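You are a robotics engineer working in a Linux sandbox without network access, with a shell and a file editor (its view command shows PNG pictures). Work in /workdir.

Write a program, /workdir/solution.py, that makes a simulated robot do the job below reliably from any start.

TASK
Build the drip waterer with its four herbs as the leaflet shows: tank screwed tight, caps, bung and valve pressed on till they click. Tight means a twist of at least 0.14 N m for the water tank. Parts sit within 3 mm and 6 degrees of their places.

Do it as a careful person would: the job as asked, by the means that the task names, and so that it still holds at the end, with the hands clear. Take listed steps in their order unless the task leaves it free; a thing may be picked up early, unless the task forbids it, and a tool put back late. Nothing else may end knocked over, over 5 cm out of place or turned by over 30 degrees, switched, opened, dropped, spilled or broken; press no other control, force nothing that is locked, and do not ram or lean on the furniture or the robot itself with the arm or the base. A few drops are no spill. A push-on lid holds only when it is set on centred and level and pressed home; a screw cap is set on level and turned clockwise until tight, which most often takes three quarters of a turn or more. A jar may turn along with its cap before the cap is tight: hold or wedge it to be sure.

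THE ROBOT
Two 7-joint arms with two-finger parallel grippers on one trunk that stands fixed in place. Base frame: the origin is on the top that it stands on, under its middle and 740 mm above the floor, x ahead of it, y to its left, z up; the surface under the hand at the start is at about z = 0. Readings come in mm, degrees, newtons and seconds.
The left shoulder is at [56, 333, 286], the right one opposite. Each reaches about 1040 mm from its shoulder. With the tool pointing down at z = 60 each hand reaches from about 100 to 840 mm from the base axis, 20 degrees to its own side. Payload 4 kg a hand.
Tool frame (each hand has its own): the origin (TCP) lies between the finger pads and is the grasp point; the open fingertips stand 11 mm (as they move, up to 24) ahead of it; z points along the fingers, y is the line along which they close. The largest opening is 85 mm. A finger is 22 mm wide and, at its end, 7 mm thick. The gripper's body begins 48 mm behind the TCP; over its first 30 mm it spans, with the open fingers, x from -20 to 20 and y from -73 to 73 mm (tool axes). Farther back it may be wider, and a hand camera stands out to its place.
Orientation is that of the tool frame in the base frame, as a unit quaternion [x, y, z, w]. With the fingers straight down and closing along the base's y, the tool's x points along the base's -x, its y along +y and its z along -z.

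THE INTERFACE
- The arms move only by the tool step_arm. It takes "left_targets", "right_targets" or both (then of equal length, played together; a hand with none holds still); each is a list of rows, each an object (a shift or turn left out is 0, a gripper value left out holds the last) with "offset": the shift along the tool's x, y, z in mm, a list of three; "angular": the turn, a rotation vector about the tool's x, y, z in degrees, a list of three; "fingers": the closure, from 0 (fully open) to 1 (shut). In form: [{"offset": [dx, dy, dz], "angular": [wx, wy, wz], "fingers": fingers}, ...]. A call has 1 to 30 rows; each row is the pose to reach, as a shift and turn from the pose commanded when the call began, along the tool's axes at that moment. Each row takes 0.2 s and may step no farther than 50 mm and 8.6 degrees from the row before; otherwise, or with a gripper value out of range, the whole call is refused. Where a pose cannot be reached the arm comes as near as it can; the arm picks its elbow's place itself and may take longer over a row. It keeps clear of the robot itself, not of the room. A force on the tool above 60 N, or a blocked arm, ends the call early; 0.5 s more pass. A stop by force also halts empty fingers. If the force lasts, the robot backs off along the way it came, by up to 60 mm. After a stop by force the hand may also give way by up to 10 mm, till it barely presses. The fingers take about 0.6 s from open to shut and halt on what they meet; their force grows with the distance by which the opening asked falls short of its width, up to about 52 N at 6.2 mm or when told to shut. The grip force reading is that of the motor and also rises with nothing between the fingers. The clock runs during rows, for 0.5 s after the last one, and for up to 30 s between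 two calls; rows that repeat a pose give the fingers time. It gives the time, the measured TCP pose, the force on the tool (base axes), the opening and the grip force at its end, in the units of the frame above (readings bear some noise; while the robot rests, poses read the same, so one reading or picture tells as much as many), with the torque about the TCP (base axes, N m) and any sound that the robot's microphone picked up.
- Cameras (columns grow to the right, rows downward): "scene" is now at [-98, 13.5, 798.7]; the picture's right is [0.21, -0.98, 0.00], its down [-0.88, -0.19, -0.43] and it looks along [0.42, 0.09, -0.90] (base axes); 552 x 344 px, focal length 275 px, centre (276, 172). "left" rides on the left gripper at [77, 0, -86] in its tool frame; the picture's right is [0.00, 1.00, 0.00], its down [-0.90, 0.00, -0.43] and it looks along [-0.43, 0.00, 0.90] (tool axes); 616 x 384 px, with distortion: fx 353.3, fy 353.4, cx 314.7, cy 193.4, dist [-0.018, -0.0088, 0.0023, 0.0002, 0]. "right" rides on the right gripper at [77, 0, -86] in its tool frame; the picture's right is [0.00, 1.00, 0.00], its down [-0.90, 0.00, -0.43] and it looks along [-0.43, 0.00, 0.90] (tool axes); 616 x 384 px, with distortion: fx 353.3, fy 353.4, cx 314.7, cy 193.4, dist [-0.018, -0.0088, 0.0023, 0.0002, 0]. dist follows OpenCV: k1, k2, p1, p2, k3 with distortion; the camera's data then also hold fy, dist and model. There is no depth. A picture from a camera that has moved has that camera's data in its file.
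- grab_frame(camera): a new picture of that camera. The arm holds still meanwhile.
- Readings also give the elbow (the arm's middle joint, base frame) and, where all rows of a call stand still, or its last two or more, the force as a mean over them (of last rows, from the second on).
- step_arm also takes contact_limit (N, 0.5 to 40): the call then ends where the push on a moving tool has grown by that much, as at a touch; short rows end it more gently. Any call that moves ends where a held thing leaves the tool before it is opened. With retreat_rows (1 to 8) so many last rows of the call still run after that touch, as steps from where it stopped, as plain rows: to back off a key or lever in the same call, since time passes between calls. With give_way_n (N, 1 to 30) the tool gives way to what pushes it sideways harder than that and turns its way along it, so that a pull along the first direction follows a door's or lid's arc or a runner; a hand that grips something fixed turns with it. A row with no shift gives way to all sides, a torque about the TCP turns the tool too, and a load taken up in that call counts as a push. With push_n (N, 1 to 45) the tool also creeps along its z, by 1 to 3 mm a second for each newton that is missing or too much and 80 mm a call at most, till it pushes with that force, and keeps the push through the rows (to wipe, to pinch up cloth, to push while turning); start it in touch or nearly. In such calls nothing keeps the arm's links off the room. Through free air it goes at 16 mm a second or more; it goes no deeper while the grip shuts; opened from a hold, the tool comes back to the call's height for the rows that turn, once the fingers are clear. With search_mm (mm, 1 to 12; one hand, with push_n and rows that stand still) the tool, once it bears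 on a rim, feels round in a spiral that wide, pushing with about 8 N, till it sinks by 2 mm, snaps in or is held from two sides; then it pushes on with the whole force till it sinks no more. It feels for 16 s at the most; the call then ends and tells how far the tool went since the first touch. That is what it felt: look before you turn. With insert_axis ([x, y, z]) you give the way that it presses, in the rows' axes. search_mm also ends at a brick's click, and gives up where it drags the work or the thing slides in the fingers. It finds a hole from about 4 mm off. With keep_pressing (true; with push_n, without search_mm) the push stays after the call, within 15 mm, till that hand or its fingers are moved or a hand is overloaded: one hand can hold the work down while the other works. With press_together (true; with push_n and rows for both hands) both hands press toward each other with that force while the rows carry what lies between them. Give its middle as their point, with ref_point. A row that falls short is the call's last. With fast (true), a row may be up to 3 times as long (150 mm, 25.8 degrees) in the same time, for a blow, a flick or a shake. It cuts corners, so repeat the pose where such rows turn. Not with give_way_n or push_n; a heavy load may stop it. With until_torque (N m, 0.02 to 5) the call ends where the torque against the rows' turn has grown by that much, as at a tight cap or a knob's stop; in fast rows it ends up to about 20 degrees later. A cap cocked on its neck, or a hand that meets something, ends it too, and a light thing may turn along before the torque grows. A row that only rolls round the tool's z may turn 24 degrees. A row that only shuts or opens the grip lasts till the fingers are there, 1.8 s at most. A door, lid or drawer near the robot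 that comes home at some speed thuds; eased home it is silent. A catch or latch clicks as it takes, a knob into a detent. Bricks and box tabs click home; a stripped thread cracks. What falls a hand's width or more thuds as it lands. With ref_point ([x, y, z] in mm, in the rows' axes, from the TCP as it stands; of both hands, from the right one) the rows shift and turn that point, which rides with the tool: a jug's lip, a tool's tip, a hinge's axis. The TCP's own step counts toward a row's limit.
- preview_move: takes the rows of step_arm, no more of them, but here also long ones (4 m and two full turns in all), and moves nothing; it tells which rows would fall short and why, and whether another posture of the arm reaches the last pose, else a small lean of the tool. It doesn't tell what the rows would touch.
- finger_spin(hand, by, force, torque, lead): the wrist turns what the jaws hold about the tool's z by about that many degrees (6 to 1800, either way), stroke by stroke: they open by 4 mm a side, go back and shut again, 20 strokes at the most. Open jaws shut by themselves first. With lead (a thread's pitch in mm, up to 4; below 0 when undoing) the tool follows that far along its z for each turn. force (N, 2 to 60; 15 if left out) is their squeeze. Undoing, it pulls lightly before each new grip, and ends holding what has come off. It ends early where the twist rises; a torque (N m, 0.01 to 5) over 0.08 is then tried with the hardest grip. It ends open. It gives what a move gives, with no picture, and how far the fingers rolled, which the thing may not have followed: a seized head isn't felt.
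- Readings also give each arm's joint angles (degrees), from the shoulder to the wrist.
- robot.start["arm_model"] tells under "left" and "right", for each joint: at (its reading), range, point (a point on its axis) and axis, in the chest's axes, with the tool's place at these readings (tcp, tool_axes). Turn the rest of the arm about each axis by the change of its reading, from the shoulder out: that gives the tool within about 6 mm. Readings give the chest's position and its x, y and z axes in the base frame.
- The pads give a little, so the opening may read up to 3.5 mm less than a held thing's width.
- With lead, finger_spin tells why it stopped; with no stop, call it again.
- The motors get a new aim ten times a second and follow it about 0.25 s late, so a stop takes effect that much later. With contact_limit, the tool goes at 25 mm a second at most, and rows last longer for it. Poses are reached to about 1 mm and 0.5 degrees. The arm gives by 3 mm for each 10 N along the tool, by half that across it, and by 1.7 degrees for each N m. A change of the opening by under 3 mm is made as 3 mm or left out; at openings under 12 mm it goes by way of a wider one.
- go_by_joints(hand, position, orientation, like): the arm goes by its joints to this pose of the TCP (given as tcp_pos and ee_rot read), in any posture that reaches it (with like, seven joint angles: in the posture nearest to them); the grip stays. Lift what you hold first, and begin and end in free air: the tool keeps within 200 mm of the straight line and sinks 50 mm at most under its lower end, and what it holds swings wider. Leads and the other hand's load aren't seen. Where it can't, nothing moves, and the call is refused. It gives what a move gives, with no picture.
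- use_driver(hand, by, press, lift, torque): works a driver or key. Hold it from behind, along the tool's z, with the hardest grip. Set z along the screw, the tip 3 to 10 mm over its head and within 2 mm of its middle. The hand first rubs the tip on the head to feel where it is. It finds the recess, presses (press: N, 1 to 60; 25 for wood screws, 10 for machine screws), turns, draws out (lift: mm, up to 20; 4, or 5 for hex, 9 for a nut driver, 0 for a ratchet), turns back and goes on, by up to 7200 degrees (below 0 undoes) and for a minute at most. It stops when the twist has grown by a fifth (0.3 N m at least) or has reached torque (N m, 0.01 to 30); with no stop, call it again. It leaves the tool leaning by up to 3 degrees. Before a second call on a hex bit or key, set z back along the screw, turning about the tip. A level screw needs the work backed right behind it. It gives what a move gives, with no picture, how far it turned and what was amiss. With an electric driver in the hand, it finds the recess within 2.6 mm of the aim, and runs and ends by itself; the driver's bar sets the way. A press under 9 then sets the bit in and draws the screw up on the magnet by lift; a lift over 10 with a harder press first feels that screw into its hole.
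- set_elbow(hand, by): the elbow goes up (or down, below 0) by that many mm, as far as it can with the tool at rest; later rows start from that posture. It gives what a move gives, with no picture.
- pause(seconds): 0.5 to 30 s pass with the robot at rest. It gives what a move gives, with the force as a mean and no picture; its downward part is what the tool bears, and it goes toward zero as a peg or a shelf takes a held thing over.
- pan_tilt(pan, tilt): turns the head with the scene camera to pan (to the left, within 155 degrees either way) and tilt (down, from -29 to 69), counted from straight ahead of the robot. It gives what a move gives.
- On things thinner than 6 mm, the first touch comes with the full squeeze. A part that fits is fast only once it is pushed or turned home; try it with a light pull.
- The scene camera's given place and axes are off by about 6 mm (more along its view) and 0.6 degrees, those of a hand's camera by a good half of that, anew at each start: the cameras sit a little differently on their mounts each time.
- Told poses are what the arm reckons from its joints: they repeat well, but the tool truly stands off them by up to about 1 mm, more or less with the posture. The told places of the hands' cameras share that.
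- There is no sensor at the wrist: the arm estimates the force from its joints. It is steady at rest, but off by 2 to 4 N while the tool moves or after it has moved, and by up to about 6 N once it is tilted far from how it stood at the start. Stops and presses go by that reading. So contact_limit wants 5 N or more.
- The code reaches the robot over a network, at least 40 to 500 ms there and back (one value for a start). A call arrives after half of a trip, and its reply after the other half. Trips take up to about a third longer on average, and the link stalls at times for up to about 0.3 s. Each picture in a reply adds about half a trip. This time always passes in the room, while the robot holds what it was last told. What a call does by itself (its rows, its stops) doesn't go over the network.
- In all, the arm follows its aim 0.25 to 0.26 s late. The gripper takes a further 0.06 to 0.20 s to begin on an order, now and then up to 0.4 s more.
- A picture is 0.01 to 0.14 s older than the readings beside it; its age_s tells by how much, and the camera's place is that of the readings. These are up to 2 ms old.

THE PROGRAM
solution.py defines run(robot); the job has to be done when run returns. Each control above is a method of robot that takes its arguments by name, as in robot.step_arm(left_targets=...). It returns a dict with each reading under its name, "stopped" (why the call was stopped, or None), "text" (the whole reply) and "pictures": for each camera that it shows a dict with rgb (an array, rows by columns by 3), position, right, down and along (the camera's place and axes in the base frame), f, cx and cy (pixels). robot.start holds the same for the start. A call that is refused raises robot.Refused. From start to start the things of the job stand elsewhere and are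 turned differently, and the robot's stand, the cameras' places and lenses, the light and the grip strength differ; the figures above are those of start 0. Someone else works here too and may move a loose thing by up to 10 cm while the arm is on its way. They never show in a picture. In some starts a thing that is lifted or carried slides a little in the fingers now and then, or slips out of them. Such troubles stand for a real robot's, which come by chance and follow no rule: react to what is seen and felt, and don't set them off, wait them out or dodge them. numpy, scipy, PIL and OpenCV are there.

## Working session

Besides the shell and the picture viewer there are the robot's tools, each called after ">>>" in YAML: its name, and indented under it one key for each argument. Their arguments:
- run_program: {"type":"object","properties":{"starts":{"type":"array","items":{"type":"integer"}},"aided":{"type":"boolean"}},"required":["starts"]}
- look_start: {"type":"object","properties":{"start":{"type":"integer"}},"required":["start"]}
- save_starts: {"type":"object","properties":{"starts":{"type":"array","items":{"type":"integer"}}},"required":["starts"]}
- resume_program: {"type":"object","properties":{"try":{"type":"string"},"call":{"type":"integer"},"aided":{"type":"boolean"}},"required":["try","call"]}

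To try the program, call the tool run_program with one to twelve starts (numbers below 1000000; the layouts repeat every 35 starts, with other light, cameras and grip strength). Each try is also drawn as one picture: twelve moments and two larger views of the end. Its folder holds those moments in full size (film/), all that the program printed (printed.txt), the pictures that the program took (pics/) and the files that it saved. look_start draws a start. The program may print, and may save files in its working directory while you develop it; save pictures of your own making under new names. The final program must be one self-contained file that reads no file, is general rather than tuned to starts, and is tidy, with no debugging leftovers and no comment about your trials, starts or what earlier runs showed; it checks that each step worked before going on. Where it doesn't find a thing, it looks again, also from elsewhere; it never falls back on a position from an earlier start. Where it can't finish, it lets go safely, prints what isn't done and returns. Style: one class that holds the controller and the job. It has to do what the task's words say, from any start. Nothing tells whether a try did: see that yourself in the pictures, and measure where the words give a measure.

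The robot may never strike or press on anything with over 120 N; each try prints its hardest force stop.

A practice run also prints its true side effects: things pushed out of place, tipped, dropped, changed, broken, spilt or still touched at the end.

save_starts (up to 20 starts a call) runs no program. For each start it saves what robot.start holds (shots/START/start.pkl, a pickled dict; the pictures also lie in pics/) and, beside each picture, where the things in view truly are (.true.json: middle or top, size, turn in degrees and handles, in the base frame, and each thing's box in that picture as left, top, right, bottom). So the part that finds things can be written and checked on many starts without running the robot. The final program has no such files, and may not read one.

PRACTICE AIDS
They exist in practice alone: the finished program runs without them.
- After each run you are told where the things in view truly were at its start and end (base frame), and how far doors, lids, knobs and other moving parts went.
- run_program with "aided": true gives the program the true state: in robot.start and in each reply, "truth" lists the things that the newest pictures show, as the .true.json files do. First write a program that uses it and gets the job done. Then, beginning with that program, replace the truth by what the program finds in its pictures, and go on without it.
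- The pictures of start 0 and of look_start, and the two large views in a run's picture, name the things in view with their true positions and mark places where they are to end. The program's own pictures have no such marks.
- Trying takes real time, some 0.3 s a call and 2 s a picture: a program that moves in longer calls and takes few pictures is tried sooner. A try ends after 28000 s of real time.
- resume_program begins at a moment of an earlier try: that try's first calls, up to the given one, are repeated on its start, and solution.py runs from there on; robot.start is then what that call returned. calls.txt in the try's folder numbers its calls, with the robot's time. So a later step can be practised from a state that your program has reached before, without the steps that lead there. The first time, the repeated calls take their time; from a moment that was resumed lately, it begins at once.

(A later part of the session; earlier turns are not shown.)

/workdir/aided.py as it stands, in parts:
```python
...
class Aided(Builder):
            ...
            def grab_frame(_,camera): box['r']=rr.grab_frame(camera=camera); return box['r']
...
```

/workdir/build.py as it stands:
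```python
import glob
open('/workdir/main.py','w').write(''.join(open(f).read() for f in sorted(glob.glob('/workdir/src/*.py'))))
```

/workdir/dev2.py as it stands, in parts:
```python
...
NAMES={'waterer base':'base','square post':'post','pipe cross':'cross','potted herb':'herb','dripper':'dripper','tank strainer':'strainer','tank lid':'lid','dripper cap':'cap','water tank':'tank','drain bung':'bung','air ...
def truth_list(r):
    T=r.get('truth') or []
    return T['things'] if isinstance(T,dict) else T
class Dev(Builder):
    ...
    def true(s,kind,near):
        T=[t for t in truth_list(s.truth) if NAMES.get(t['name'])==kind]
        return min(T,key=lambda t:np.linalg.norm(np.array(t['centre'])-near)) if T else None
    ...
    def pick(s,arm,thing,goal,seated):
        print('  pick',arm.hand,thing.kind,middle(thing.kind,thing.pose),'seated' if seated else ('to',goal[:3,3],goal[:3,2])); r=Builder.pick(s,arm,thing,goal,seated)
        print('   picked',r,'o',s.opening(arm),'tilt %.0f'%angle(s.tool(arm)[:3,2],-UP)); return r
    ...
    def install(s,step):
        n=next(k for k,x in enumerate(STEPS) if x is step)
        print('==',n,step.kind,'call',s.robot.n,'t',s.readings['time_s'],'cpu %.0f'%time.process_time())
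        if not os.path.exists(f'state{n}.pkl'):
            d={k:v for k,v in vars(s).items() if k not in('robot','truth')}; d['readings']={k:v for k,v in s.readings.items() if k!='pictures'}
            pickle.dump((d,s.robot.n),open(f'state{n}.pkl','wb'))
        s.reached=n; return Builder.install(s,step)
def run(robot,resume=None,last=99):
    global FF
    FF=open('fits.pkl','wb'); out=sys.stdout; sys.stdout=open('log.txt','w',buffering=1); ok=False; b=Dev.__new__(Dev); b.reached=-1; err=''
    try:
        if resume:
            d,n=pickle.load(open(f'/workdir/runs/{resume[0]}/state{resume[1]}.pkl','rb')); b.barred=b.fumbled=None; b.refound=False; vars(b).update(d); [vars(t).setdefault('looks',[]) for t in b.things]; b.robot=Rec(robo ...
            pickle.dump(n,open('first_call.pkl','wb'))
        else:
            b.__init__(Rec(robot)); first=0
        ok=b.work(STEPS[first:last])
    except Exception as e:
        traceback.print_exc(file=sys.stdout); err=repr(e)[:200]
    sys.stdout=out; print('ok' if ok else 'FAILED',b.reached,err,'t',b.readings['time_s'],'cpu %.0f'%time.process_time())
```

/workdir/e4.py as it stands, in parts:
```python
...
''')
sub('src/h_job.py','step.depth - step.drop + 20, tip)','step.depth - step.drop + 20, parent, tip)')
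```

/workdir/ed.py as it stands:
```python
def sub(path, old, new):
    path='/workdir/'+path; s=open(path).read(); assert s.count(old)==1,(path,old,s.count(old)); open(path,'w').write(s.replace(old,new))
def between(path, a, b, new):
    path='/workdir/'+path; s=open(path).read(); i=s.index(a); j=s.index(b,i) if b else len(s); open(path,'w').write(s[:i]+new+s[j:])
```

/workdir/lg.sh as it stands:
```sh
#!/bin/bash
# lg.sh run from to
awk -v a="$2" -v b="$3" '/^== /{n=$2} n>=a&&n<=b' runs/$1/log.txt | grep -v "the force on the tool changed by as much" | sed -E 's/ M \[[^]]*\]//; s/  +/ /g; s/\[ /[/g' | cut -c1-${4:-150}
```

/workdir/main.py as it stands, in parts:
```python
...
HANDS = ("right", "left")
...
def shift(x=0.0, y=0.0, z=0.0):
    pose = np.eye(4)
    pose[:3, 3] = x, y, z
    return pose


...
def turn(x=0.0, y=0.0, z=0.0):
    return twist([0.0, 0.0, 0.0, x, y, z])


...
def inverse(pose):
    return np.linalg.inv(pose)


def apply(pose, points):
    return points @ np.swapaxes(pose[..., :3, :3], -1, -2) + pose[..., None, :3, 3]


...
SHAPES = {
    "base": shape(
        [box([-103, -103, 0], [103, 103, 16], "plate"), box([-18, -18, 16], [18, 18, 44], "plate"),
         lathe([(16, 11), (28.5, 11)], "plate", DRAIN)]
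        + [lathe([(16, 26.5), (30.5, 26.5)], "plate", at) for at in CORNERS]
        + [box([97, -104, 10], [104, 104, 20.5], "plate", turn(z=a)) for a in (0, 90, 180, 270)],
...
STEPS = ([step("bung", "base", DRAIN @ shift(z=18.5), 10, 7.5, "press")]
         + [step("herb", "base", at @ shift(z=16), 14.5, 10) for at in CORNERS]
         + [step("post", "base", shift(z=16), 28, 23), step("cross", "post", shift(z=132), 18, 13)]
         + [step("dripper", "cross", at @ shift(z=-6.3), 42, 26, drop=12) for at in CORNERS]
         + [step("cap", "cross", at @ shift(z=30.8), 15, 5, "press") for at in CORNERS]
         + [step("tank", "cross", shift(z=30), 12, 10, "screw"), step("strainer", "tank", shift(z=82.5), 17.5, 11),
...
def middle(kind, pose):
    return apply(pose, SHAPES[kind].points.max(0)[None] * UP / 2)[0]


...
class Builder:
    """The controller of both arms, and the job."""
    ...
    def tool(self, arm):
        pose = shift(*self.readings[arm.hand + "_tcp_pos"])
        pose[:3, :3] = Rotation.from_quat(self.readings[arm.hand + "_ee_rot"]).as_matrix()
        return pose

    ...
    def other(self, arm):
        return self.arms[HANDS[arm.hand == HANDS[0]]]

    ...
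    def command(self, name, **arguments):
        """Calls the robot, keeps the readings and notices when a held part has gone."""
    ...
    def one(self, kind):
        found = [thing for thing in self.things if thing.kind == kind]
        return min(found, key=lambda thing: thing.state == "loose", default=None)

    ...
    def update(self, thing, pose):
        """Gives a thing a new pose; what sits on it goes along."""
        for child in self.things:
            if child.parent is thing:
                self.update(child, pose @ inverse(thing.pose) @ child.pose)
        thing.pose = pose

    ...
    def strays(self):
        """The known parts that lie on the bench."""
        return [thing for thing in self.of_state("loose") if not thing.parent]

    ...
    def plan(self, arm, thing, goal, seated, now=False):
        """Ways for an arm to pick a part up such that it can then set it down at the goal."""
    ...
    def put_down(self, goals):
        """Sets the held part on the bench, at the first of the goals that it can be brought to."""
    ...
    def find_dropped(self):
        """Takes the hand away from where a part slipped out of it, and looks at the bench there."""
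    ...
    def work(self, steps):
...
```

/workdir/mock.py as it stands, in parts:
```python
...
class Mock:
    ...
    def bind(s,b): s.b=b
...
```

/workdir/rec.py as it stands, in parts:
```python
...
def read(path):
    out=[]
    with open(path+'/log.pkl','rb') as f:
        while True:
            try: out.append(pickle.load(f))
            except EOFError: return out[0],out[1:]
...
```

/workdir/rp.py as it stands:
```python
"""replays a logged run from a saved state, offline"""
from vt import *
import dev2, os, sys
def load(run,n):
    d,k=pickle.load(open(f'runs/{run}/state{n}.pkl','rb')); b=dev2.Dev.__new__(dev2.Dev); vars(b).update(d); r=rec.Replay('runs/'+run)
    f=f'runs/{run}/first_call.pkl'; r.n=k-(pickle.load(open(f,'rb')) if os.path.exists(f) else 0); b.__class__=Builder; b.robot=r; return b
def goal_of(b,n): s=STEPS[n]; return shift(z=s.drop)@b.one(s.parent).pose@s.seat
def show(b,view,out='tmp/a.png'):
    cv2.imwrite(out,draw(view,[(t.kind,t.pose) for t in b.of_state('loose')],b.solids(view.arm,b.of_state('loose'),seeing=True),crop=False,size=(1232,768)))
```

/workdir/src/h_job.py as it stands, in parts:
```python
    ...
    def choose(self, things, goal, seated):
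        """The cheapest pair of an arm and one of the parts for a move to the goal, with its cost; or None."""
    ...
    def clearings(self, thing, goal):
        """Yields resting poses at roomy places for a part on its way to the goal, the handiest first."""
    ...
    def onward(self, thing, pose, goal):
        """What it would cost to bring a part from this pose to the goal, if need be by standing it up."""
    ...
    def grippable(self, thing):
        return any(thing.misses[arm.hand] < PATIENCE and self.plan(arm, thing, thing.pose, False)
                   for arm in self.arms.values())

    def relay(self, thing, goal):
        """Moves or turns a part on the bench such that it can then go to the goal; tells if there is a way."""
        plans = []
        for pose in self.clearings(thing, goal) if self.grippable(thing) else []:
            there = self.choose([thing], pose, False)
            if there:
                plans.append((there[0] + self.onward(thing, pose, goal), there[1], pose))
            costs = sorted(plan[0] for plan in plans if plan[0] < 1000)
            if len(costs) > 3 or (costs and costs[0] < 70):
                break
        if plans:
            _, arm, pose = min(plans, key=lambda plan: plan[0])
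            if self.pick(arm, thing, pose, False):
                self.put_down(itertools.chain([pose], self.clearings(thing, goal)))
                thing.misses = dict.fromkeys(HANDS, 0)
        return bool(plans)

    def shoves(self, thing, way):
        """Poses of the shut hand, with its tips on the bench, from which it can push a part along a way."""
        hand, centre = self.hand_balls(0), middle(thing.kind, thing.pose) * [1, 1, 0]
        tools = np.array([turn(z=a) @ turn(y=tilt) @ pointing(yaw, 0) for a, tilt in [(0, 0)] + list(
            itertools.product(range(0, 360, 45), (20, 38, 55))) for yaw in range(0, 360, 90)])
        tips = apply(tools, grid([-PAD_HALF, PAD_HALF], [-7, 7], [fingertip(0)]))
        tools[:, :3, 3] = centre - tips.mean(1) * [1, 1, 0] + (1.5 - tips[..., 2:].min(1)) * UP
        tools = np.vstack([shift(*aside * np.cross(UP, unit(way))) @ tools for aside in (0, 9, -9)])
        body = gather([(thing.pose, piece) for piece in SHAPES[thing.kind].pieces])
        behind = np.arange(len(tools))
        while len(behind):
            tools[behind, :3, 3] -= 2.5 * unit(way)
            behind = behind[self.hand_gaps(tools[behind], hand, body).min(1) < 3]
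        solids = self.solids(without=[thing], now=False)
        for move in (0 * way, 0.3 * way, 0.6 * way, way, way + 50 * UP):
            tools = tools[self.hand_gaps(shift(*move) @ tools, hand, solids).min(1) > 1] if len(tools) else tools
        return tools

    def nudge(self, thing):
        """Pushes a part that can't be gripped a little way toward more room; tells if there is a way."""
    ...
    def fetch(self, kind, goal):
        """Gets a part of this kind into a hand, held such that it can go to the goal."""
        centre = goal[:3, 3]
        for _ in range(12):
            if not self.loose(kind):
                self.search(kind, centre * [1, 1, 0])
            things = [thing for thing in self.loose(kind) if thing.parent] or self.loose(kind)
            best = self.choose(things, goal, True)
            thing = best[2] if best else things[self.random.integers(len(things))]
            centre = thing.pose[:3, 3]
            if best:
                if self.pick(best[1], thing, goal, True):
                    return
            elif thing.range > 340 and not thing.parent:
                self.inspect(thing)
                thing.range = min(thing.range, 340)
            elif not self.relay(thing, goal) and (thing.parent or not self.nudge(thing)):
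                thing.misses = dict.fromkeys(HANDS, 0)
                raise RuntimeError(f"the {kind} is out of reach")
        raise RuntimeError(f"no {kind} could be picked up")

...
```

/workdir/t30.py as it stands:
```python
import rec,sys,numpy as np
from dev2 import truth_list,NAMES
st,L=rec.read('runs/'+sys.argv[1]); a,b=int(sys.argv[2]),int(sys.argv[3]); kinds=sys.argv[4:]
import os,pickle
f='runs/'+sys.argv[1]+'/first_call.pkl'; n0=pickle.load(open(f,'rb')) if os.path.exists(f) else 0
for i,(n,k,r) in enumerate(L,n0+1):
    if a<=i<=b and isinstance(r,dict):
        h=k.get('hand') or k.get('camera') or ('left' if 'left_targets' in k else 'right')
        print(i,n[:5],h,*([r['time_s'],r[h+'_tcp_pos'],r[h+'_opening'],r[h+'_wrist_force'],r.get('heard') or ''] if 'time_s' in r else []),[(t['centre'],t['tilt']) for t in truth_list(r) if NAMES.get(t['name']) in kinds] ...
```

View /workdir/tmp/a.png

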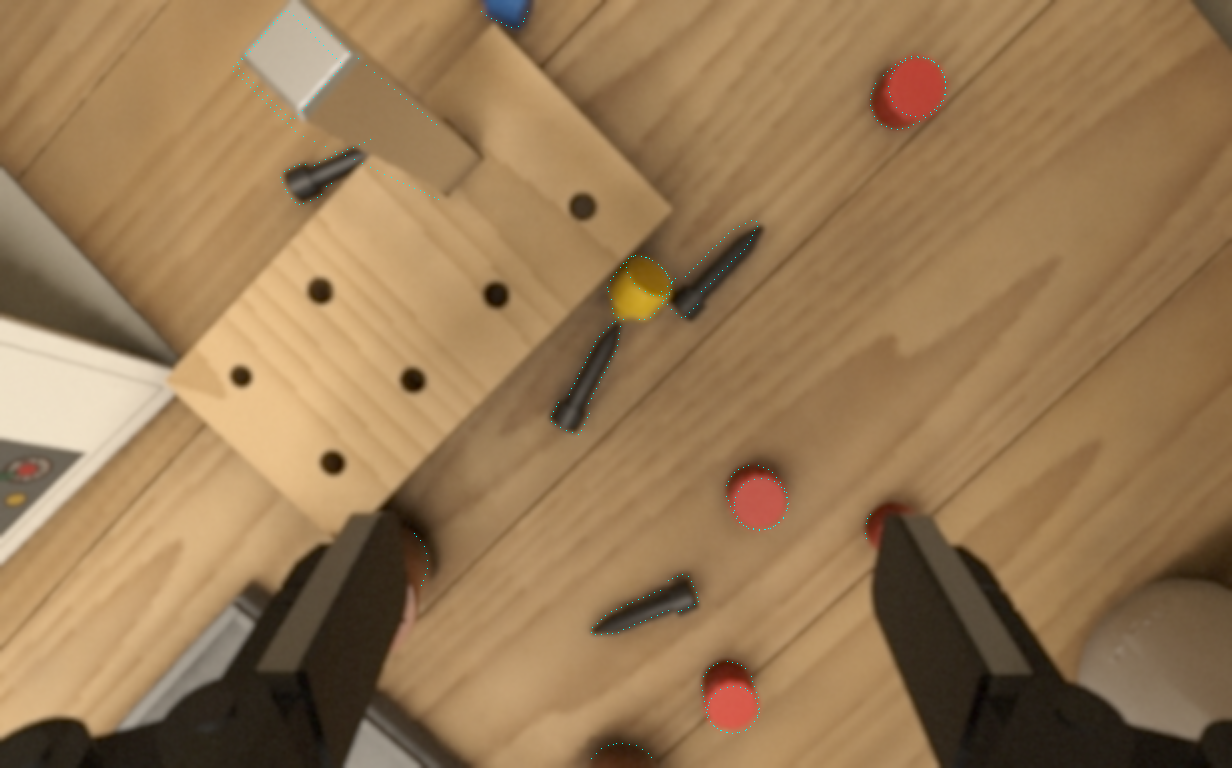

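```bash
cd /workdir && cat > e5.py <<'EOF'
from ed import *
H='src/h_job.py'
between(H,'    def relay(self','    def shoves(self','''    def relay(self, thing, goal=None):
        """Moves or turns a part on the bench, such that it can then go to the goal; tells if there is a way."""
        plans, toward = [], thing.pose if goal is None else goal
        for pose in self.clearings(thing, toward) if self.grippable(thing) else []:
            there = self.choose([thing], pose, False)
            if there:
                plans.append((there[0] + (0 if goal is None else self.onward(thing, pose, goal)), there[1], pose))
            costs = sorted(plan[0] for plan in plans if plan[0] < 1000)
            if len(costs) > 3 or (costs and costs[0] < 70):
                break
        if plans:
            _, arm, pose = min(plans, key=lambda plan: plan[0])
            if self.pick(arm, thing, pose, False):
                self.put_down(itertools.chain([pose], self.clearings(thing, toward)))
                thing.misses = dict.fromkeys(HANDS, 0)
        return bool(plans)

    def make_room(self, thing):
        """Frees a part that can't be gripped, by a push or by moving a neighbour; tells if there is a way."""
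        def apart(other):
            return np.linalg.norm((middle(other.kind, other.pose) - middle(thing.kind, thing.pose))[:2])

        neighbours = sorted((other for other in self.strays() if 0 < apart(other) < 110), key=apart)
        return (not thing.parent and self.nudge(thing)) or any(self.relay(other) for other in neighbours)

''')
sub(H,'elif not self.relay(thing, goal) and (thing.parent or not self.nudge(thing)):','elif not self.relay(thing, goal) and not self.make_room(thing):')
EOF
python3 e5.py && python3 build.py && cat > t61.py <<'EOF'
from rp import *
import mock,time
class B(Builder):
    def picture(s,arm=None): return None
    def confirm(s,v,t): return True
    def measure_held(s,v): pass
    def inspect(s,t): return True
    def pick(s,arm,t,g,seated):
        s.robot.width=SHAPES[t.kind].grasps[0][2]; r=Builder.pick(s,arm,t,g,seated); print('pick',arm.hand,t.kind,middle(t.kind,t.pose),seated,r,g[:3,3],time.process_time()); return r
    def let_go(s,*a): s.robot.width=0; Builder.let_go(s,*a)
    def shove(s,arm,t,st,way): print('nudge',t.kind,way,st[:3,2]); Builder.shove(s,arm,t,st,way); print(middle(t.kind,t.pose))
b=B.__new__(B); vars(b).update(pickle.load(open('tmp/b12.pkl','rb'))); b.robot=mock.Mock(12); b.robot.bind(b)
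b.fetch('bung',goal_of(b,0))
EOF
OMP_NUM_THREADS=1 python3 t61.py; ./lg.sh 033_start8 0 18 | grep -v "fit_held\|locate\|confirm\|sits\|left \|pressed\|eased\|sound\|went" | cut -c1-130 | head -120
```

```text
pick right dripper [ 355.9 -304.5    6.2] False False [ 261.6 -332.5    4.3] 6.631249786
pick right dripper [ 355.9 -304.5    6.2] False False [ 261.6 -332.5    4.3] 12.422575452
pick right dripper [ 355.9 -304.5    6.2] False False [ 261.6 -332.5    4.3] 18.228805895
pick left dripper [ 355.9 -304.5    6.2] False False [ 261.6 -332.5    4.3] 23.886831891
pick left dripper [ 355.9 -304.5    6.2] False False [ 261.6 -332.5    4.3] 28.584483868
pick left dripper [ 355.9 -304.5    6.2] False False [ 261.6 -332.5    4.3] 33.320675696
pick left dripper [ 355.9 -304.5    6.2] False False [ 261.6 -332.5    4.3] 39.365485629
pick right dripper [ 355.9 -304.5    6.2] False False [ 261.6 -332.5    4.3] 44.442687491
pick right dripper [ 360.3 -235.8  101.1] False True [ 561.6 -357.5    4.3] 49.344897776
nudge bung [  7.8 -59.5   0. ] [ 0.   0.6 -0.8]
[ 377.  -318.3   10.7]
pick right bung [ 377.9 -325.7  105.4] True True [217.6  52.9  18.5] 52.974540684
 [25] find_rack rack sup 0.73 n 26 ch [0.4 0.7 0. 0. 0. 0.2] at [434.5 -701.8 15.5] err None None
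 [31] measure_base base sup 0.99 n 758 ch [-2.8 -3.1 0. 0. 0. -1.2] at [295.2 -478.8 22. ] err [-0.8 1.2 0. ] (-85.0, 0)
things [] 23 bench [264.3 -286.1]
== 0 bung call 111 t 166.5 cpu 27
 pick right bung [303.3 -829. 10.7] seated
 picked False o 85.0 tilt 24
 pick right bung [306.5 -837.3 12.5] seated
 [126] <genexpr> herb sup 0.92 n 111 ch [0.6 0.5 0. 0. 0. 0.4] at [296.9 -911. 41.5] err [-0.1 -1. -0.5] (-83.0, 0)
 [126] <genexpr> dripper sup 0.87 n 71 ch [1.4 -3.1 0. 0. 0. 2.5] at [366.9 -759.9 6.2] err [-0.1 0.1 0.2] (151.0, 86)
 picked True o 24.1 tilt 15
 [134] held bung slide [-0.5 -0. 0.3 -0.1 0.7 0. ] err [0.2 0.4 -0.4] 0
 [140] heard: snap
== 1 herb call 144 t 229.1 cpu 35
 pick right herb [80. -830.8 41.5] seated
 picked True o 49.6 tilt 0
 [159] held herb slide [-0.3 0. -0.2 0.3 1.4 -0. ] err [-0.2 0.5 0.3] 0
== 2 herb call 164 t 260.0 cpu 38
 pick right herb [47.7 -637.5 41.5] seated
 picked True o 48.7 tilt 0
 [177] held herb slide [0.1 0.2 -0.2 0.2 1.5 -0. ] err [-0.6 0.6 -0.1] 0
== 3 herb call 182 t 289.1 cpu 40
 pick right herb [264.3 -779.1 41.5] seated
 picked True o 49.6 tilt 0
 [193] held herb slide [0.4 0.1 1. 0.1 1.4 0. ] err [0.2 0.3 0. ] 0
== 4 herb call 198 t 315.3 cpu 43
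 pick right herb [298.3 -910.8 41.5] seated
 picked True o 49.6 tilt 15
 [214] held herb slide [0.1 0.2 -0.5 0.3 0.6 -0.1] err [-0.9 -0.3 0.2] 0
== 5 post call 219 t 349.3 cpu 45
 pick right post [460.7 -748.9 79. ] seated
 picked True o 20.0 tilt 0
 [233] held post slide [-1.2 0.1 0.3 0.5 0.3 0. ] err [0.2 -0.3 -0.8] 0
== 6 cross call 238 t 377.3 cpu 46
 pick right cross [146.9 -160.9 21. ] seated
 picked False o 53.1 tilt 15
 pick right cross [145.8 -159.4 21. ] seated
 [261] <genexpr> cross sup 0.12 n 428 ch [0. -3. 0. 0. 0. 1.3] at [145.8 -162.4 21. ] err [-73.2 -44.4 0. ] (73.0, 0)
 picked False o 85.0 tilt 15
 search cross [145.8 -159.4 0. ]
 pick right cross [216.9 -118. 21. ] seated
 picked True o 39.1 tilt 0
 [279] held cross slide [-0.2 0.1 -0.3 0.3 0. 0.3] err [-0.4 0.6 0.7] 0
== 7 dripper call 284 t 453.9 cpu 56
 pick right dripper [544.9 -773.7 6.2] seated
 picked True o 14.5 tilt 11
 [300] held dripper slide [0.2 0.1 0.3 -0. -2.6 -0.1] err [-0.7 -0.2 -0.7] 1
== 8 dripper call 305 t 490.2 cpu 61
 pick right dripper [613. -746.2 6.2] seated
Trying again, as the dripper slipped out of the fingers.
== 8 dripper call 320 t 519.0 cpu 66
 pick right dripper [606.1 -757. 6.2] seated
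 picked True o 14.8 tilt 4
 [333] held dripper slide [-0.3 0.1 -1.1 -0. 3. -0.1] err [-0.3 0.5 0. ] 1
== 9 dripper call 338 t 551.8 cpu 71
 pick right dripper [367.7 -760.9 6.2] seated
 picked True o 15.1 tilt 16
 [357] held dripper slide [-0.9 0.1 0.7 0. 2.3 0.8] err [-0.3 -0.4 0.2] 1
== 10 dripper call 362 t 592.2 cpu 75
 pick right dripper [91.1 -500.5 6.2] ('to', array([21.6, -687.5, 4.3]), array([1. , 0. , 0.1]))
 picked True o 14.5 tilt 19
Trying again, as the dripper slipped out of the fingers.
== 10 dripper call 379 t 640.6 cpu 92
 pick right dripper [20.6 -699.7 6.2] seated
 picked True o 15.1 tilt 41
 [392] held dripper slide [0.3 0.1 1.6 -0.6 -2.8 0.5] err [0.2 0.1 0.5] 6
== 11 cap call 397 t 672.9 cpu 95
 pick right cap [145.6 -769.7 10. ] seated
 picked True o 24.9 tilt 0
 [412] held cap slide [1.9 -0.4 -1.1 -0.6 -3. -0. ] err [0.7 -0.4 0.8] 0
 [417] heard: snap
== 12 cap call 421 t 713.0 cpu 99
 pick right cap [125. -603.6 10. ] seated
 picked True o 24.9 tilt 0
 [434] held cap slide [2.3 -0. -1.1 -0.1 -3.2 -0. ] err [-0.9 -0.4 0.9] 0
 [439] heard: snap
== 13 cap call 443 t 753.2 cpu 103
 pick right cap [445.8 -377.2 10. ] seated
 picked True o 24.9 tilt 0
 [456] held cap slide [3.2 0. -1.8 0.1 -5.9 0. ] err [0.8 -1. 1.9] 0
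 [459] right hand out of reach, approached as far as the arm can: row 3 (row 3: joint 4 at its end (1 is at the shoulder); short b
 [460] right hand out of reach, approached as far as the arm can: row 1 (row 1: joint 4 at its end (1 is at the shoulder); short b
 [461] right hand out of reach, approached as far as the arm can: row 1 (row 1: joint 4 at its end (1 is at the shoulder); short b
 [462] right hand out of reach, approached as far as the arm can: row 1 (row 1: joint 4 at its end (1 is at the shoulder); short b
 [470] heard: snap
== 14 cap call 472 t 801.5 cpu 107
 pick right cap [329.5 -653.9 10. ] seated
 picked True o 24.9 tilt 0
 [486] held cap slide [-0.1 0.2 -0.3 0.3 1.7 -0. ] err [0.7 0.2 0. ] 0
 [490] heard: snap
== 15 tank call 494 t 839.1 cpu 110
 pick right tank [522.5 -113.9 29.5] ('to', array([447.5, -112.5, 0. ]), array([0., 0., 1.]))
Trying again, as the tank slipped out of the fingers.
== 15 tank call 512 t 884.3 cpu 128
 pick right tank [530.1 -115.8 50. ] seated
 [515] <genexpr> tank sup 0.79 n 336 ch [2. -0.4 0. 0. 0. -0.4] at [532.1 -116.1 50. ] err [0.1 -0.1 0. ] (-151.0, 0)
 picked True o 58.3 tilt 0
 [525] held tank slide [-0.3 0.2 0.9 0.4 0.3 0. ] err [0.7 0.3 -1. ] 0
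 [529] fingers rolled: 232.0
 [529] strokes: 7
 [529] stopped: the arm has no room for the strokes
 [530] fingers rolled: 359.0
 [530] strokes: 7
 [531] fingers rolled: 318.0
 [531] strokes: 8
 [532] fingers rolled: 173.0
 [532] strokes: 4
 [532] stopped: the twist at the wrist rose to the torque asked for
 spun 1082.0 | t 1125.8 right [294.7, -483.1, 260.7] F [-1.4, -0.2, -1.3] o 73.1
== 16 strainer call 535 t 1128.5 cpu 133
 pick right strainer [348.5 -192.6 15.5] seated
 picked True o 58.9 tilt 0
 [551] held strainer slide [0.2 0.3 0.7 0.4 -1.3 0. ] err [1. 0.1 -0.2] 0
== 17 lid call 556 t 1162.1 cpu 136
 pick right lid [228.7 -293.8 15. ] seated
 picked True o 20.9 tilt 15
 [570] held lid slide [0.3 0. 1.6 0.2 -1.6 0.1] err [0.2 -0.6 -1.8] 0
== 18 valve call 575 t 1191.8 cpu 139
 pick right valve [182.2 -648. 8.7] seated
 picked True o 18.0 tilt 45
 [589] held valve slide [0.8 0.1 0. -0.1 -0.5 0.1] err [0.6 -0.8 -0.3] 1
```

```bash
cd /workdir && python3 t30.py 033_start8 316 324 dripper | cut -c1-230; python3 t30.py 033_start8 371 380 dripper | cut -c1-100;  python3 t30.py 033_start8 504 513 tank | cut -c1-200; ./lg.sh 033_start8 18 18 | tail -12; ./lg.sh 033_start14 0 18 | grep -v "fit_held\|locate\|confirm\|sits\|left \|pressed\|eased\|sound\|went\|held\|picked True\|heard" | cut -c1-130 | head -120
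```

```text
316 step_ right 512.5 [617.9, -730.5, 141.0] 8.4 [-1.7, 0.9, -2.0]  [([608.0, -758.0, 6.0], 85)]
317 step_ right 514.3 [617.7, -730.6, 140.5] 85.3 [-1.7, 0.9, -2.0]  [([608.0, -758.0, 6.0], 85)]
318 go_by right 516.9 [602.5, -717.7, 238.4] 85.3 [-2.7, 0.2, -1.3]  [([608.0, -758.0, 6.0], 85)]
319 go_by right 519.0 [571.4, -728.8, 354.8] 85.3 [-0.9, 1.0, -1.2]  [([608.0, -758.0, 6.0], 85)]
320 grab_ right [([608.0, -758.0, 6.0], 85), ([367.0, -760.0, 6.0], 86)]
321 go_by right 525.0 [600.0, -732.3, 234.4] 85.3 [-2.1, 1.6, -0.9]  [([608.0, -758.0, 6.0], 85), ([367.0, -760.0, 6.0], 86)]
322 go_by right 527.0 [613.4, -742.8, 121.9] 85.3 [-2.9, 0.6, 0.5]  [([608.0, -758.0, 6.0], 85), ([367.0, -760.0, 6.0], 86)]
323 grab_ right [([608.0, -758.0, 6.0], 85), ([367.0, -760.0, 6.0], 86)]
324 step_ right 529.5 [614.7, -742.6, 102.6] 29.6 [-1.7, -0.1, 0.3]  [([608.0, -758.0, 6.0], 85), ([367.0, -760.0, 6.0], 86)]
371 step_ right 624.4 [88.3, -479.3, 28.7] 14.5 [-1.7, -2.0, -1.0]  [([92.0, -498.0, 6.0], 85)]
372 step_ right 626.6 [92.0, -495.1, 122.5] 14.5 [-2.1, -0.7, -2.2]  [([96.0, -514.0, 100.0], 85)]
373 go_by right 628.6 [122.4, -567.5, 102.2] 14.5 [-2.2, -0.5, -1.9]  [([111.0, -582.0, 79.0], 83)]
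374 go_by right 630.9 [67.8, -686.3, 78.2] 8.7 [-2.0, -0.7, -0.5]  [([21.0, -698.0, 6.0], 85)]
375 step_ right 633.8 [58.2, -685.9, 138.0] 8.7 [-1.7, 1.1, -0.5]  [([21.0, -699.0, 6.0], 85)]
376 step_ right 635.4 [58.2, -685.9, 137.7] 85.3 [-1.7, 1.2, -0.6]  [([21.0, -699.0, 6.0], 85)]
377 go_by right 638.2 [100.1, -669.6, 190.8] 85.3 [-0.2, -1.3, 0.4]  [([21.0, -699.0, 6.0], 85)]
378 go_by right 640.6 [115.5, -686.3, 274.5] 85.3 [-1.0, 0.0, -0.5]  [([21.0, -699.0, 6.0], 85)]
379 grab_ right [([21.0, -699.0, 6.0], 85)]
380 go_by right 645.3 [104.0, -655.7, 132.0] 85.3 [-2.9, -0.5, -0.4]  [([21.0, -699.0, 6.0], 85)]
504 step_ right 869.9 [469.8, -123.3, 102.8] 73.9 [-1.6, 0.5, 0.9]  [([524.0, -115.0, 30.0], 90)]
505 step_ right 873.4 [498.4, -119.6, 33.6] 73.9 [-1.8, 0.4, -0.4]  [([524.0, -115.0, 30.0], 90)]
506 step_ right 874.8 [498.2, -119.4, 33.5] 58.9 [-1.7, 0.7, -0.3]  [([524.0, -115.0, 30.0], 90)]
507 step_ right 876.8 [463.6, -125.2, 122.0] 51.6 [-0.4, 0.9, -2.3]  [([525.0, -131.0, 55.0], 12)]
508 step_ right 877.2 [463.2, -125.2, 121.8] 53.1 [-0.4, 0.4, -2.1]  [([543.0, -117.0, 54.0], 10)]
509 step_ right 878.3 [463.2, -125.2, 121.7] 85.3 [-0.5, 0.5, -2.2]  [([532.0, -116.0, 50.0], 0)]
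510 go_by right 881.7 [484.7, -176.1, 191.6] 85.3 [-1.0, 0.1, 0.1]  [([532.0, -116.0, 50.0], 0)]
511 go_by right 884.3 [416.1, -124.7, 274.6] 85.3 [-2.8, -0.1, -2.4]  [([532.0, -116.0, 50.0], 0)]
512 grab_ right [([532.0, -116.0, 50.0], 0)]
513 go_by right 887.1 [481.5, -113.4, 248.2] 85.3 [-2.1, 0.2, -1.8]  [([532.0, -116.0, 50.0], 0)]
== 18 valve call 575 t 1191.8 cpu 139
 pick right valve [182.2 -648. 8.7] seated
 picked True o 18.0 tilt 45
 [589] fit_held valve sup 1.00 n 36 ch [0.7 0.1 0. -0.1 -0.5 0.1] at [295.6 -479.8 346.7] err [0.6 -0.8 -0.3] (110.0, 1)
 [589] held valve slide [0.8 0.1 0. -0.1 -0.5 0.1] err [0.6 -0.8 -0.3] 1
 [589] locate lid sup 0.98 n 81 ch [-0.5 -1.3 -0.7 -1. -0.4 0. ] at [294.7 -481.4 298.8] err [0.7 -1.4 -0.2] (140.0, 0)
 left 4.7 | t 1220.6 right [288.0, -462.9, 342.5] F [-1.1, 2.3, -1.0] o 18.0
 pushed, left 3.1 | t 1222.4 right [289.0, -462.4, 340.7] F [-1.4, 1.1, 11.9] o 18.0
 [594] heard: snap
 pressed 20 | t 1225.9 right [289.5, -462.1, 336.5] F [-2.5, 1.6, 20.1] o 18.0
 eased | t 1227.7 right [288.3, -462.6, 336.8] F [-2.7, 1.3, 7.0] o 18.0
 [598] sits valve sup 0.97 n 63 ch [-0.5 3.1 0.2 -5. -2. 0. ] at [294.3 -478.3 317.7] err [-0.7 0.7 0.7] (109.0, 1)
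 [19] find_rack rack sup 0.72 n 32 ch [0.4 -0.1 0. 0. 0. -0.1] at [432.3 -206. 15.5] err None None
 [26] measure_base base sup 0.99 n 673 ch [0.3 -3.5 0. 0. 0. 0.1] at [307.5 49.1 22. ] err [-1.5 -0.9 0. ] (-90.0, 0)
things [] 22 bench [266.3 -292. ]
== 0 bung call 163 t 296.1 cpu 36
 pick right bung [328.5 -231.4 10.7] seated
 picked False o 85.0 tilt 24
 pick right bung [328.5 -223.4 12.5] seated
== 1 herb call 190 t 354.3 cpu 41
 pick right herb [228.6 -110.4 41.5] seated
== 2 herb call 206 t 384.4 cpu 44
 pick right herb [624.2 -289. 41.5] seated
 picked False o 65.3 tilt 0
 pick right herb [622.8 -286.9 41.5] seated
 [225] <genexpr> herb sup 0.02 n 124 ch [0.1 -0.4 0. 0. 0. -0.1] at [622.9 -287.3 41.5] err [-20.1 65.7 -0.5] (-164.0, 0)
 picked False o 85.0 tilt 0
 pick right herb [366.9 -378.3 41.5] seated
== 3 herb call 244 t 456.6 cpu 50
 pick right herb [200. -219.8 41.5] seated
== 4 herb call 261 t 489.1 cpu 54
 pick right herb [643.2 -354.1 41.5] seated
== 5 post call 286 t 537.9 cpu 59
 pick right post [458.7 -253. 79. ] seated
== 6 cross call 306 t 572.4 cpu 59
 pick right cross [237.2 266.2 21. ] seated
== 7 dripper call 322 t 604.6 cpu 64
 pick right dripper [558.1 -248.5 6.2] seated
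== 8 dripper call 346 t 656.2 cpu 69
 pick right dripper [592.8 -196.9 6.2] seated
== 9 dripper call 368 t 704.9 cpu 73
 pick right dripper [170.6 -312. 6.2] seated
== 10 dripper call 394 t 757.7 cpu 77
 nudge dripper right [110. 1.] by [23. 55.] tool [-0.2 -0.2 -0.9]
 [406] <genexpr> dripper sup 0.10 n 49 ch [4.5 -0.1 0. 0. 0. 0.3] at [134. 45.3 6.2] err [32. 5.3 0.2] (18.0, 86)
== 11 cap call 441 t 858.7 cpu 86
== 12 cap call 462 t 902.6 cpu 91
== 13 cap call 484 t 947.7 cpu 95
== 14 cap call 507 t 996.1 cpu 99
== 15 tank call 532 t 1048.6 cpu 103
 pick right tank [334.2 420.7 29.5] ('to', array([322.5, 377.5, 0. ]), array([0., 0., 1.]))
 [599] fingers rolled: 900.0
 [599] strokes: 6
 [600] fingers rolled: 173.0
 [600] strokes: 3
 [600] stopped: the twist at the wrist rose to the torque asked for
== 16 strainer call 603 t 1290.5 cpu 130
== 17 lid call 622 t 1327.1 cpu 134
== 18 valve call 641 t 1362.0 cpu 136
 nudge valve right [498. -200.] by [23. -55.] tool [-0. 0. -1.]
 nudge valve right [500. -233.] by [23. -55.] tool [-0. 0. -1.]
 nudge valve right [499. -261.] by [23. -55.] tool [-0. 0. -1.]
 pick right valve [497. -287.8 12.5] seated
 picked False o 85.0 tilt 15
 nudge valve right [494. -292.] by [8. -59.] tool [-0. 0. -1.]
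 pick right valve [487.8 -340.5 8.7] ('to', array([472.5, -410. , 8.7]), array([0., 1., 0.]))
 pick right valve [472.5 -397.5 8.7] seated
```

```bash
cd /workdir && cat > e6.py <<'EOF'
from ed import *
sub('dev2.py','''def run(robot,resume=None,last=99):''','''    def find_dropped(s):
        kind=s.lastkind; print('  DROP',kind,'tool',s.tool(s.fumbled)[:3,3],'call',s.robot.n,'dt %.1f'%(s.readings['time_s']-s.lifted)); at=s.tool(s.fumbled)[:3,3]*[1,1,0]
        Builder.find_dropped(s); t=s.true(kind,at); print('  DROP lies',t and (t['centre'],t['tilt']),'base',s.one('base').pose[:2,3]); s.drops=getattr(s,'drops',[])+[(kind,t and (t['centre'][2],t['tilt']))]
    def set_fingers(s,arm,opening):
        r=Builder.set_fingers(s,arm,opening)
        if sys._getframe(1).f_code.co_name=='pick': s.lifted=s.readings['time_s']
        return r
    def verdict(b):
        p=b.one('base').pose[:3,3]; b.command('pan_tilt',pan=float(np.degrees(np.arctan2(p[1],p[0]+120))),tilt=55); T=truth_list(b.robot.grab_frame(camera='scene'))
        b.command('pan_tilt',pan=0,tilt=-29); [b.robot.grab_frame(camera=c) for c in ('scene','left','right')]
        base=[t for t in T if NAMES.get(t['name'])=='base']
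        if not base: return 'no truth'
        B=shift(*base[0]['centre'][:2])@turn(z=base[0]['yaw']); Z=dict(bung=31,herb=58,post=91,cross=169,dripper=168,cap=189,tank=228,strainer=276,lid=299,valve=317); bad=[]; worst=0
        for t in T:
            k=NAMES.get(t['name'])
            if k in Z:
                c=apply(inverse(B),np.array([t['centre']]))[0]; r=np.abs(c[:2])-58*(k in('herb','dripper','cap')) if k!='bung' else np.array([np.linalg.norm(c[:2])-78,0])
                e=np.linalg.norm(np.r_[r,c[2]-Z[k]]); worst=max(worst,e)
                if e>2.9 or t['tilt']>4: bad.append((k,np.r_[r,c[2]-Z[k]].round(1).tolist(),t['tilt']))
                if k=='cross': bad.append(('turn',round((t['yaw']-base[0]['yaw']+45)%90-45)))
        return f'{len(T)} worst {worst:.1f} {bad}'
def run(robot,resume=None,last=99):''')
sub('dev2.py',"        print('  pick',arm.hand","        s.lastkind=thing.kind; print('  pick',arm.hand")
sub('dev2.py',"        ok=b.work(STEPS[first:last])\n","        ok=b.work(STEPS[first:last]); err=b.verdict() if ok else ''\n")
sub('dev2.py',"'cpu %.0f'%time.process_time())\n","'cpu %.0f'%time.process_time())\n") if 0 else None
s=open('dev2.py').read(); s=s.replace("err,'t',b.readings['time_s'],'cpu %.0f'%time.process_time())","err,getattr(b,'drops',''))"); open('dev2.py','w').write(s)
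EOF
python3 e6.py && python3 -c "import dev2"
```

```text
(no output)
```

>>> run_program:
  starts: [12,5,19,36,37,38,39,41,42,44]
  aided: true

```text
start 12: the program ran to its end; ended at 1697 s after 804 calls; force stops 0; side effects: none; picture: runs/034_start12/film.png
truly, at the start (base frame, mm): waterer base middle [294.0, 54.0, 22.0], turned -89.0 degrees; square post middle [462.0, -255.0, 79.0], turned -90.0 degrees; pipe cross middle [252.0, 317.0, 21.0], turned -28.0 degrees; potted herb middle [22.0, -205.0, 42.0], turned -167.0 degrees; dripper middle [263.0, -170.0, 6.0], turned -22.0 degrees; potted herb middle [207.0, -101.0, 42.0], turned -4.0 degrees; dripper middle [496.0, -222.0, 6.0], turned 161.0 degrees; potted herb middle [362.0, -101.0, 42.0], turned 166.0 degrees; dripper middle [352.0, -304.0, 6.0], turned -178.0 degrees; potted herb middle [59.0, -97.0, 42.0], turned -8.0 degrees; dripper middle [359.0, -231.0, 6.0], turned 15.0 degrees; tank strainer middle [396.0, 326.0, 16.0], turned -84.0 degrees; tank lid middle [415.0, 219.0, 15.0], turned -98.0 degrees; dripper cap middle [350.0, -410.0, 10.0], turned -7.0 degrees; dripper cap middle [210.0, -280.0, 10.0], turned 56.0 degrees; dripper cap middle [269.0, -246.0, 10.0], turned 90.0 degrees
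truly, at the end (base frame, mm): 
ok 18 16 worst 2.8 [('turn', -1), ('valve', [1.0, 0.0, 0.0], 5)]

start 5: the program ran to its end; ended at 1703 s after 724 calls; force stops 0; side effects: none; picture: runs/034_start5/film.png
truly, at the start (base frame, mm): waterer base middle [309.0, -150.0, 22.0], turned -90.0 degrees; square post middle [462.0, -455.0, 79.0], turned -90.0 degrees; pipe cross middle [256.0, 59.0, 21.0], turned -87.0 degrees; potted herb middle [87.0, -171.0, 42.0], turned 117.0 degrees; dripper middle [219.0, -302.0, 6.0], turned 162.0 degrees; potted herb middle [250.0, -408.0, 42.0], turned -4.0 degrees; dripper middle [497.0, -527.0, 6.0], turned 129.0 degrees; potted herb middle [322.0, -310.0, 42.0], turned 118.0 degrees; dripper middle [223.0, -569.0, 6.0], turned 9.0 degrees; potted herb middle [331.0, -464.0, 42.0], turned -76.0 degrees; dripper middle [331.0, -553.0, 6.0], turned 5.0 degrees; tank strainer middle [391.0, 57.0, 16.0], turned -51.0 degrees; tank lid middle [333.0, 218.0, 15.0], turned 81.0 degrees; dripper cap middle [384.0, -553.0, 10.0], turned 1.0 degrees; dripper cap middle [459.0, -220.0, 10.0], turned 60.0 degrees; dripper cap middle [589.0, -394.0, 10.0], turned -65.0 degrees
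truly, at the end (base frame, mm): 
ok 18 16 worst 1.4 [('turn', -1)]

start 19: the program ran to its end; ended at 1341 s after 690 calls; force stops 0; side effects: none; picture: runs/034_start19/film.png
truly, at the start (base frame, mm): waterer base middle [223.0, 142.0, 22.0], turned -90.0 degrees; square post middle [462.0, -155.0, 79.0], turned -90.0 degrees; pipe cross middle [305.0, 371.0, 21.0], turned -98.0 degrees; potted herb middle [410.0, -300.0, 42.0], turned 92.0 degrees; dripper middle [462.0, 205.0, 6.0], turned 179.0 degrees; potted herb middle [314.0, -113.0, 42.0], turned -120.0 degrees; dripper middle [130.0, -133.0, 6.0], turned 22.0 degrees; potted herb middle [279.0, -26.0, 42.0], turned -61.0 degrees; dripper middle [144.0, -73.0, 6.0], turned 104.0 degrees; potted herb middle [565.0, -118.0, 42.0], turned 101.0 degrees; dripper middle [580.0, -216.0, 6.0], turned -171.0 degrees; tank strainer middle [540.0, 443.0, 16.0], turned -53.0 degrees; tank lid middle [439.0, 294.0, 15.0], turned -112.0 degrees; dripper cap middle [82.0, -157.0, 10.0], turned 105.0 degrees; dripper cap middle [344.0, -319.0, 10.0], turned -70.0 degrees; dripper cap middle [446.0, 135.0, 10.0], turned -3.0 degrees
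truly, at the end (base frame, mm): 
ok 18 16 worst 1.5 [('turn', 1)]

start 36: the program ran to its end; ended at 1276 s after 657 calls; force stops 0; side effects: none; picture: runs/034_start36/film.png
truly, at the start (base frame, mm): waterer base middle [347.0, 73.0, 22.0], turned -80.0 degrees; square post middle [462.0, -205.0, 79.0], turned -90.0 degrees; pipe cross middle [254.0, 324.0, 21.0], turned -30.0 degrees; potted herb middle [158.0, -99.0, 42.0], turned 147.0 degrees; dripper middle [246.0, -336.0, 6.0], turned 115.0 degrees; potted herb middle [30.0, -231.0, 42.0], turned -59.0 degrees; dripper middle [96.0, 130.0, 6.0], turned 121.0 degrees; potted herb middle [286.0, -123.0, 42.0], turned 123.0 degrees; dripper middle [516.0, -143.0, 6.0], turned -149.0 degrees; potted herb middle [429.0, -328.0, 42.0], turned 174.0 degrees; dripper middle [344.0, -150.0, 6.0], turned 16.0 degrees; tank strainer middle [429.0, 313.0, 16.0], turned -12.0 degrees; tank lid middle [268.0, 492.0, 15.0], turned 75.0 degrees; dripper cap middle [266.0, -213.0, 10.0], turned 80.0 degrees; dripper cap middle [288.0, -263.0, 10.0], turned 103.0 degrees; dripper cap middle [337.0, -307.0, 10.0], turned -162.0 degrees
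truly, at the end (base frame, mm): 
ok 18 16 worst 2.0 [('turn', -1)] [('tank', (30.0, 90))]

start 37: the program ran to its end; ended at 1379 s after 682 calls; force stops 0; side effects: none; picture: runs/034_start37/film.png
truly, at the start (base frame, mm): waterer base middle [309.0, 50.0, 22.0], turned -90.0 degrees; square post middle [462.0, -255.0, 79.0], turned -90.0 degrees; pipe cross middle [317.0, 294.0, 21.0], turned -1.0 degrees; potted herb middle [52.0, -116.0, 42.0], turned -7.0 degrees; dripper middle [446.0, 100.0, 6.0], turned 139.0 degrees; potted herb middle [104.0, 59.0, 42.0], turned -163.0 degrees; dripper middle [240.0, -286.0, 6.0], turned 160.0 degrees; potted herb middle [298.0, -108.0, 42.0], turned -82.0 degrees; potted herb middle [222.0, -205.0, 42.0], turned -166.0 degrees; dripper middle [508.0, -273.0, 6.0], turned 59.0 degrees; tank strainer middle [517.0, 329.0, 16.0], turned 4.0 degrees; tank lid middle [450.0, 203.0, 15.0], turned -87.0 degrees; dripper cap middle [323.0, -349.0, 10.0], turned 6.0 degrees; dripper cap middle [158.0, -239.0, 10.0], turned -15.0 degrees; dripper cap middle [292.0, -196.0, 10.0], turned 108.0 degrees; dripper cap middle [130.0, -123.0, 10.0], turned 54.0 degrees
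truly, at the end (base frame, mm): 
ok 18 16 worst 1.4 [('turn', -1), ('valve', [0.0, 1.0, 0.0], 6)]

start 38: the program ran to its end; ended at 1318 s after 661 calls; force stops 0; side effects: none; picture: runs/034_start38/film.png
truly, at the start (base frame, mm): waterer base middle [298.0, -338.0, 22.0], turned -89.0 degrees; square post middle [462.0, -655.0, 79.0], turned -90.0 degrees; pipe cross middle [91.0, -164.0, 21.0], turned 5.0 degrees; potted herb middle [54.0, -670.0, 42.0], turned -80.0 degrees; dripper middle [597.0, -579.0, 6.0], turned 13.0 degrees; potted herb middle [259.0, -664.0, 42.0], turned -23.0 degrees; dripper middle [448.0, -368.0, 6.0], turned -32.0 degrees; potted herb middle [257.0, -500.0, 42.0], turned -66.0 degrees; dripper middle [446.0, -263.0, 6.0], turned -156.0 degrees; potted herb middle [291.0, -793.0, 42.0], turned -131.0 degrees; dripper middle [203.0, -781.0, 6.0], turned -122.0 degrees; tank strainer middle [482.0, -41.0, 16.0], turned 123.0 degrees; tank lid middle [377.0, -106.0, 15.0], turned -77.0 degrees; dripper cap middle [441.0, -754.0, 10.0], turned -98.0 degrees; dripper cap middle [305.0, -583.0, 10.0], turned 138.0 degrees; dripper cap middle [529.0, -600.0, 10.0], turned 0.0 degrees
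truly, at the end (base frame, mm): 
ok 18 14 worst 1.0 [('turn', 0)]

start 39: the program ran to its end; ended at 1231 s after 559 calls; force stops 0; side effects: none; picture: runs/034_start39/film.png
truly, at the start (base frame, mm): waterer base middle [309.0, -350.0, 22.0], turned -90.0 degrees; square post middle [462.0, -655.0, 79.0], turned -90.0 degrees; pipe cross middle [260.0, -149.0, 21.0], turned -92.0 degrees; potted herb middle [122.0, -430.0, 42.0], turned 47.0 degrees; dripper middle [199.0, -635.0, 6.0], turned -24.0 degrees; potted herb middle [88.0, -527.0, 42.0], turned -161.0 degrees; dripper middle [317.0, -728.0, 6.0], turned -148.0 degrees; potted herb middle [68.0, -672.0, 42.0], turned -135.0 degrees; dripper middle [428.0, -481.0, 6.0], turned -72.0 degrees; potted herb middle [310.0, -602.0, 42.0], turned 74.0 degrees; dripper middle [361.0, -764.0, 6.0], turned 9.0 degrees; tank strainer middle [391.0, -95.0, 16.0], turned -170.0 degrees; tank lid middle [225.0, -7.0, 15.0], turned -25.0 degrees; dripper cap middle [216.0, -739.0, 10.0], turned -44.0 degrees; dripper cap middle [239.0, -810.0, 10.0], turned -102.0 degrees; dripper cap middle [532.0, -648.0, 10.0], turned -119.0 degrees
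truly, at the end (base frame, mm): 
ok 18 14 worst 1.4 [('turn', -1)]

start 41: the program ran to its end; ended at 982 s after 540 calls; force stops 0; side effects: none; picture: runs/034_start41/film.png
truly, at the start (base frame, mm): waterer base middle [274.0, -312.0, 22.0], turned 0.0 degrees; square post middle [462.0, -655.0, 79.0], turned -90.0 degrees; pipe cross middle [197.0, -88.0, 21.0], turned 88.0 degrees; potted herb middle [168.0, -490.0, 42.0], turned -36.0 degrees; dripper middle [170.0, -695.0, 6.0], turned 106.0 degrees; potted herb middle [185.0, -600.0, 42.0], turned -90.0 degrees; dripper middle [81.0, -470.0, 6.0], turned -85.0 degrees; potted herb middle [45.0, -670.0, 42.0], turned 132.0 degrees; dripper middle [332.0, -550.0, 6.0], turned -116.0 degrees; potted herb middle [295.0, -662.0, 42.0], turned 49.0 degrees; dripper middle [378.0, -813.0, 6.0], turned 20.0 degrees; tank strainer middle [516.0, -70.0, 16.0], turned -37.0 degrees; tank lid middle [438.0, -248.0, 15.0], turned -148.0 degrees; dripper cap middle [327.0, -795.0, 10.0], turned -52.0 degrees; dripper cap middle [274.0, -475.0, 10.0], turned -165.0 degrees; dripper cap middle [243.0, -546.0, 10.0], turned -62.0 degrees
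truly, at the end (base frame, mm): waterer base middle [274.0, -312.0, 22.0], turned 0.0 degrees; tank strainer middle [516.0, -70.0, 16.0], turned -37.0 degrees; tank lid middle [438.0, -248.0, 15.0], turned -148.0 degrees; dripper cap middle [596.0, -664.0, 10.0], turned -165.0 degrees; water tank middle [360.0, -27.0, 30.0], turned -2.0 degrees
FAILED 6 KeyError('no cross was found')

start 42: the program ran to its end; ended at 1286 s after 639 calls; force stops 0; side effects: none; picture: runs/034_start42/film.png
truly, at the start (base frame, mm): waterer base middle [305.0, 66.0, 22.0], turned -90.0 degrees; square post middle [462.0, -255.0, 79.0], turned -90.0 degrees; pipe cross middle [325.0, 377.0, 21.0], turned -91.0 degrees; potted herb middle [260.0, -146.0, 42.0], turned 176.0 degrees; dripper middle [455.0, 133.0, 6.0], turned -36.0 degrees; potted herb middle [502.0, -368.0, 42.0], turned 113.0 degrees; dripper middle [133.0, -258.0, 6.0], turned 76.0 degrees; potted herb middle [148.0, -68.0, 42.0], turned 6.0 degrees; dripper middle [350.0, -351.0, 6.0], turned 179.0 degrees; potted herb middle [271.0, -261.0, 42.0], turned 105.0 degrees; dripper middle [236.0, -83.0, 6.0], turned 89.0 degrees; tank strainer middle [471.0, 368.0, 16.0], turned -15.0 degrees; tank lid middle [146.0, 269.0, 15.0], turned -7.0 degrees; dripper cap middle [347.0, -119.0, 10.0], turned -141.0 degrees; dripper cap middle [444.0, -25.0, 10.0], turned -99.0 degrees; dripper cap middle [116.0, -158.0, 10.0], turned -22.0 degrees
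truly, at the end (base frame, mm): 
ok 18 16 worst 1.4 [('turn', 0)] [('dripper', (6.0, 85))]

start 44: the program ran to its end; ended at 1418 s after 849 calls; force stops 0; side effects: none; picture: runs/034_start44/film.png
truly, at the start (base frame, mm): waterer base middle [215.0, 59.0, 22.0], turned -176.0 degrees; square post middle [462.0, -255.0, 79.0], turned -90.0 degrees; pipe cross middle [210.0, 369.0, 21.0], turned -161.0 degrees; potted herb middle [33.0, -207.0, 42.0], turned -136.0 degrees; dripper middle [233.0, -165.0, 6.0], turned 83.0 degrees; potted herb middle [591.0, -244.0, 42.0], turned -101.0 degrees; dripper middle [462.0, -62.0, 6.0], turned -169.0 degrees; potted herb middle [395.0, 0.0, 42.0], turned -164.0 degrees; dripper middle [407.0, -60.0, 6.0], turned -177.0 degrees; potted herb middle [502.0, -380.0, 42.0], turned -20.0 degrees; dripper middle [312.0, -337.0, 6.0], turned 71.0 degrees; tank strainer middle [432.0, 291.0, 16.0], turned 25.0 degrees; tank lid middle [388.0, 188.0, 15.0], turned 11.0 degrees; dripper cap middle [230.0, -222.0, 10.0], turned -80.0 degrees; dripper cap middle [333.0, -158.0, 10.0], turned -95.0 degrees; dripper cap middle [523.0, -225.0, 10.0], turned -178.0 degrees
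truly, at the end (base frame, mm): rack leaflet middle [570.0, 800.0, 133.0], turned -90.0 degrees; oak rail middle [386.0, 800.0, 8.0], turned -90.0 degrees
FAILED 15 KeyError('no tank was found')
```

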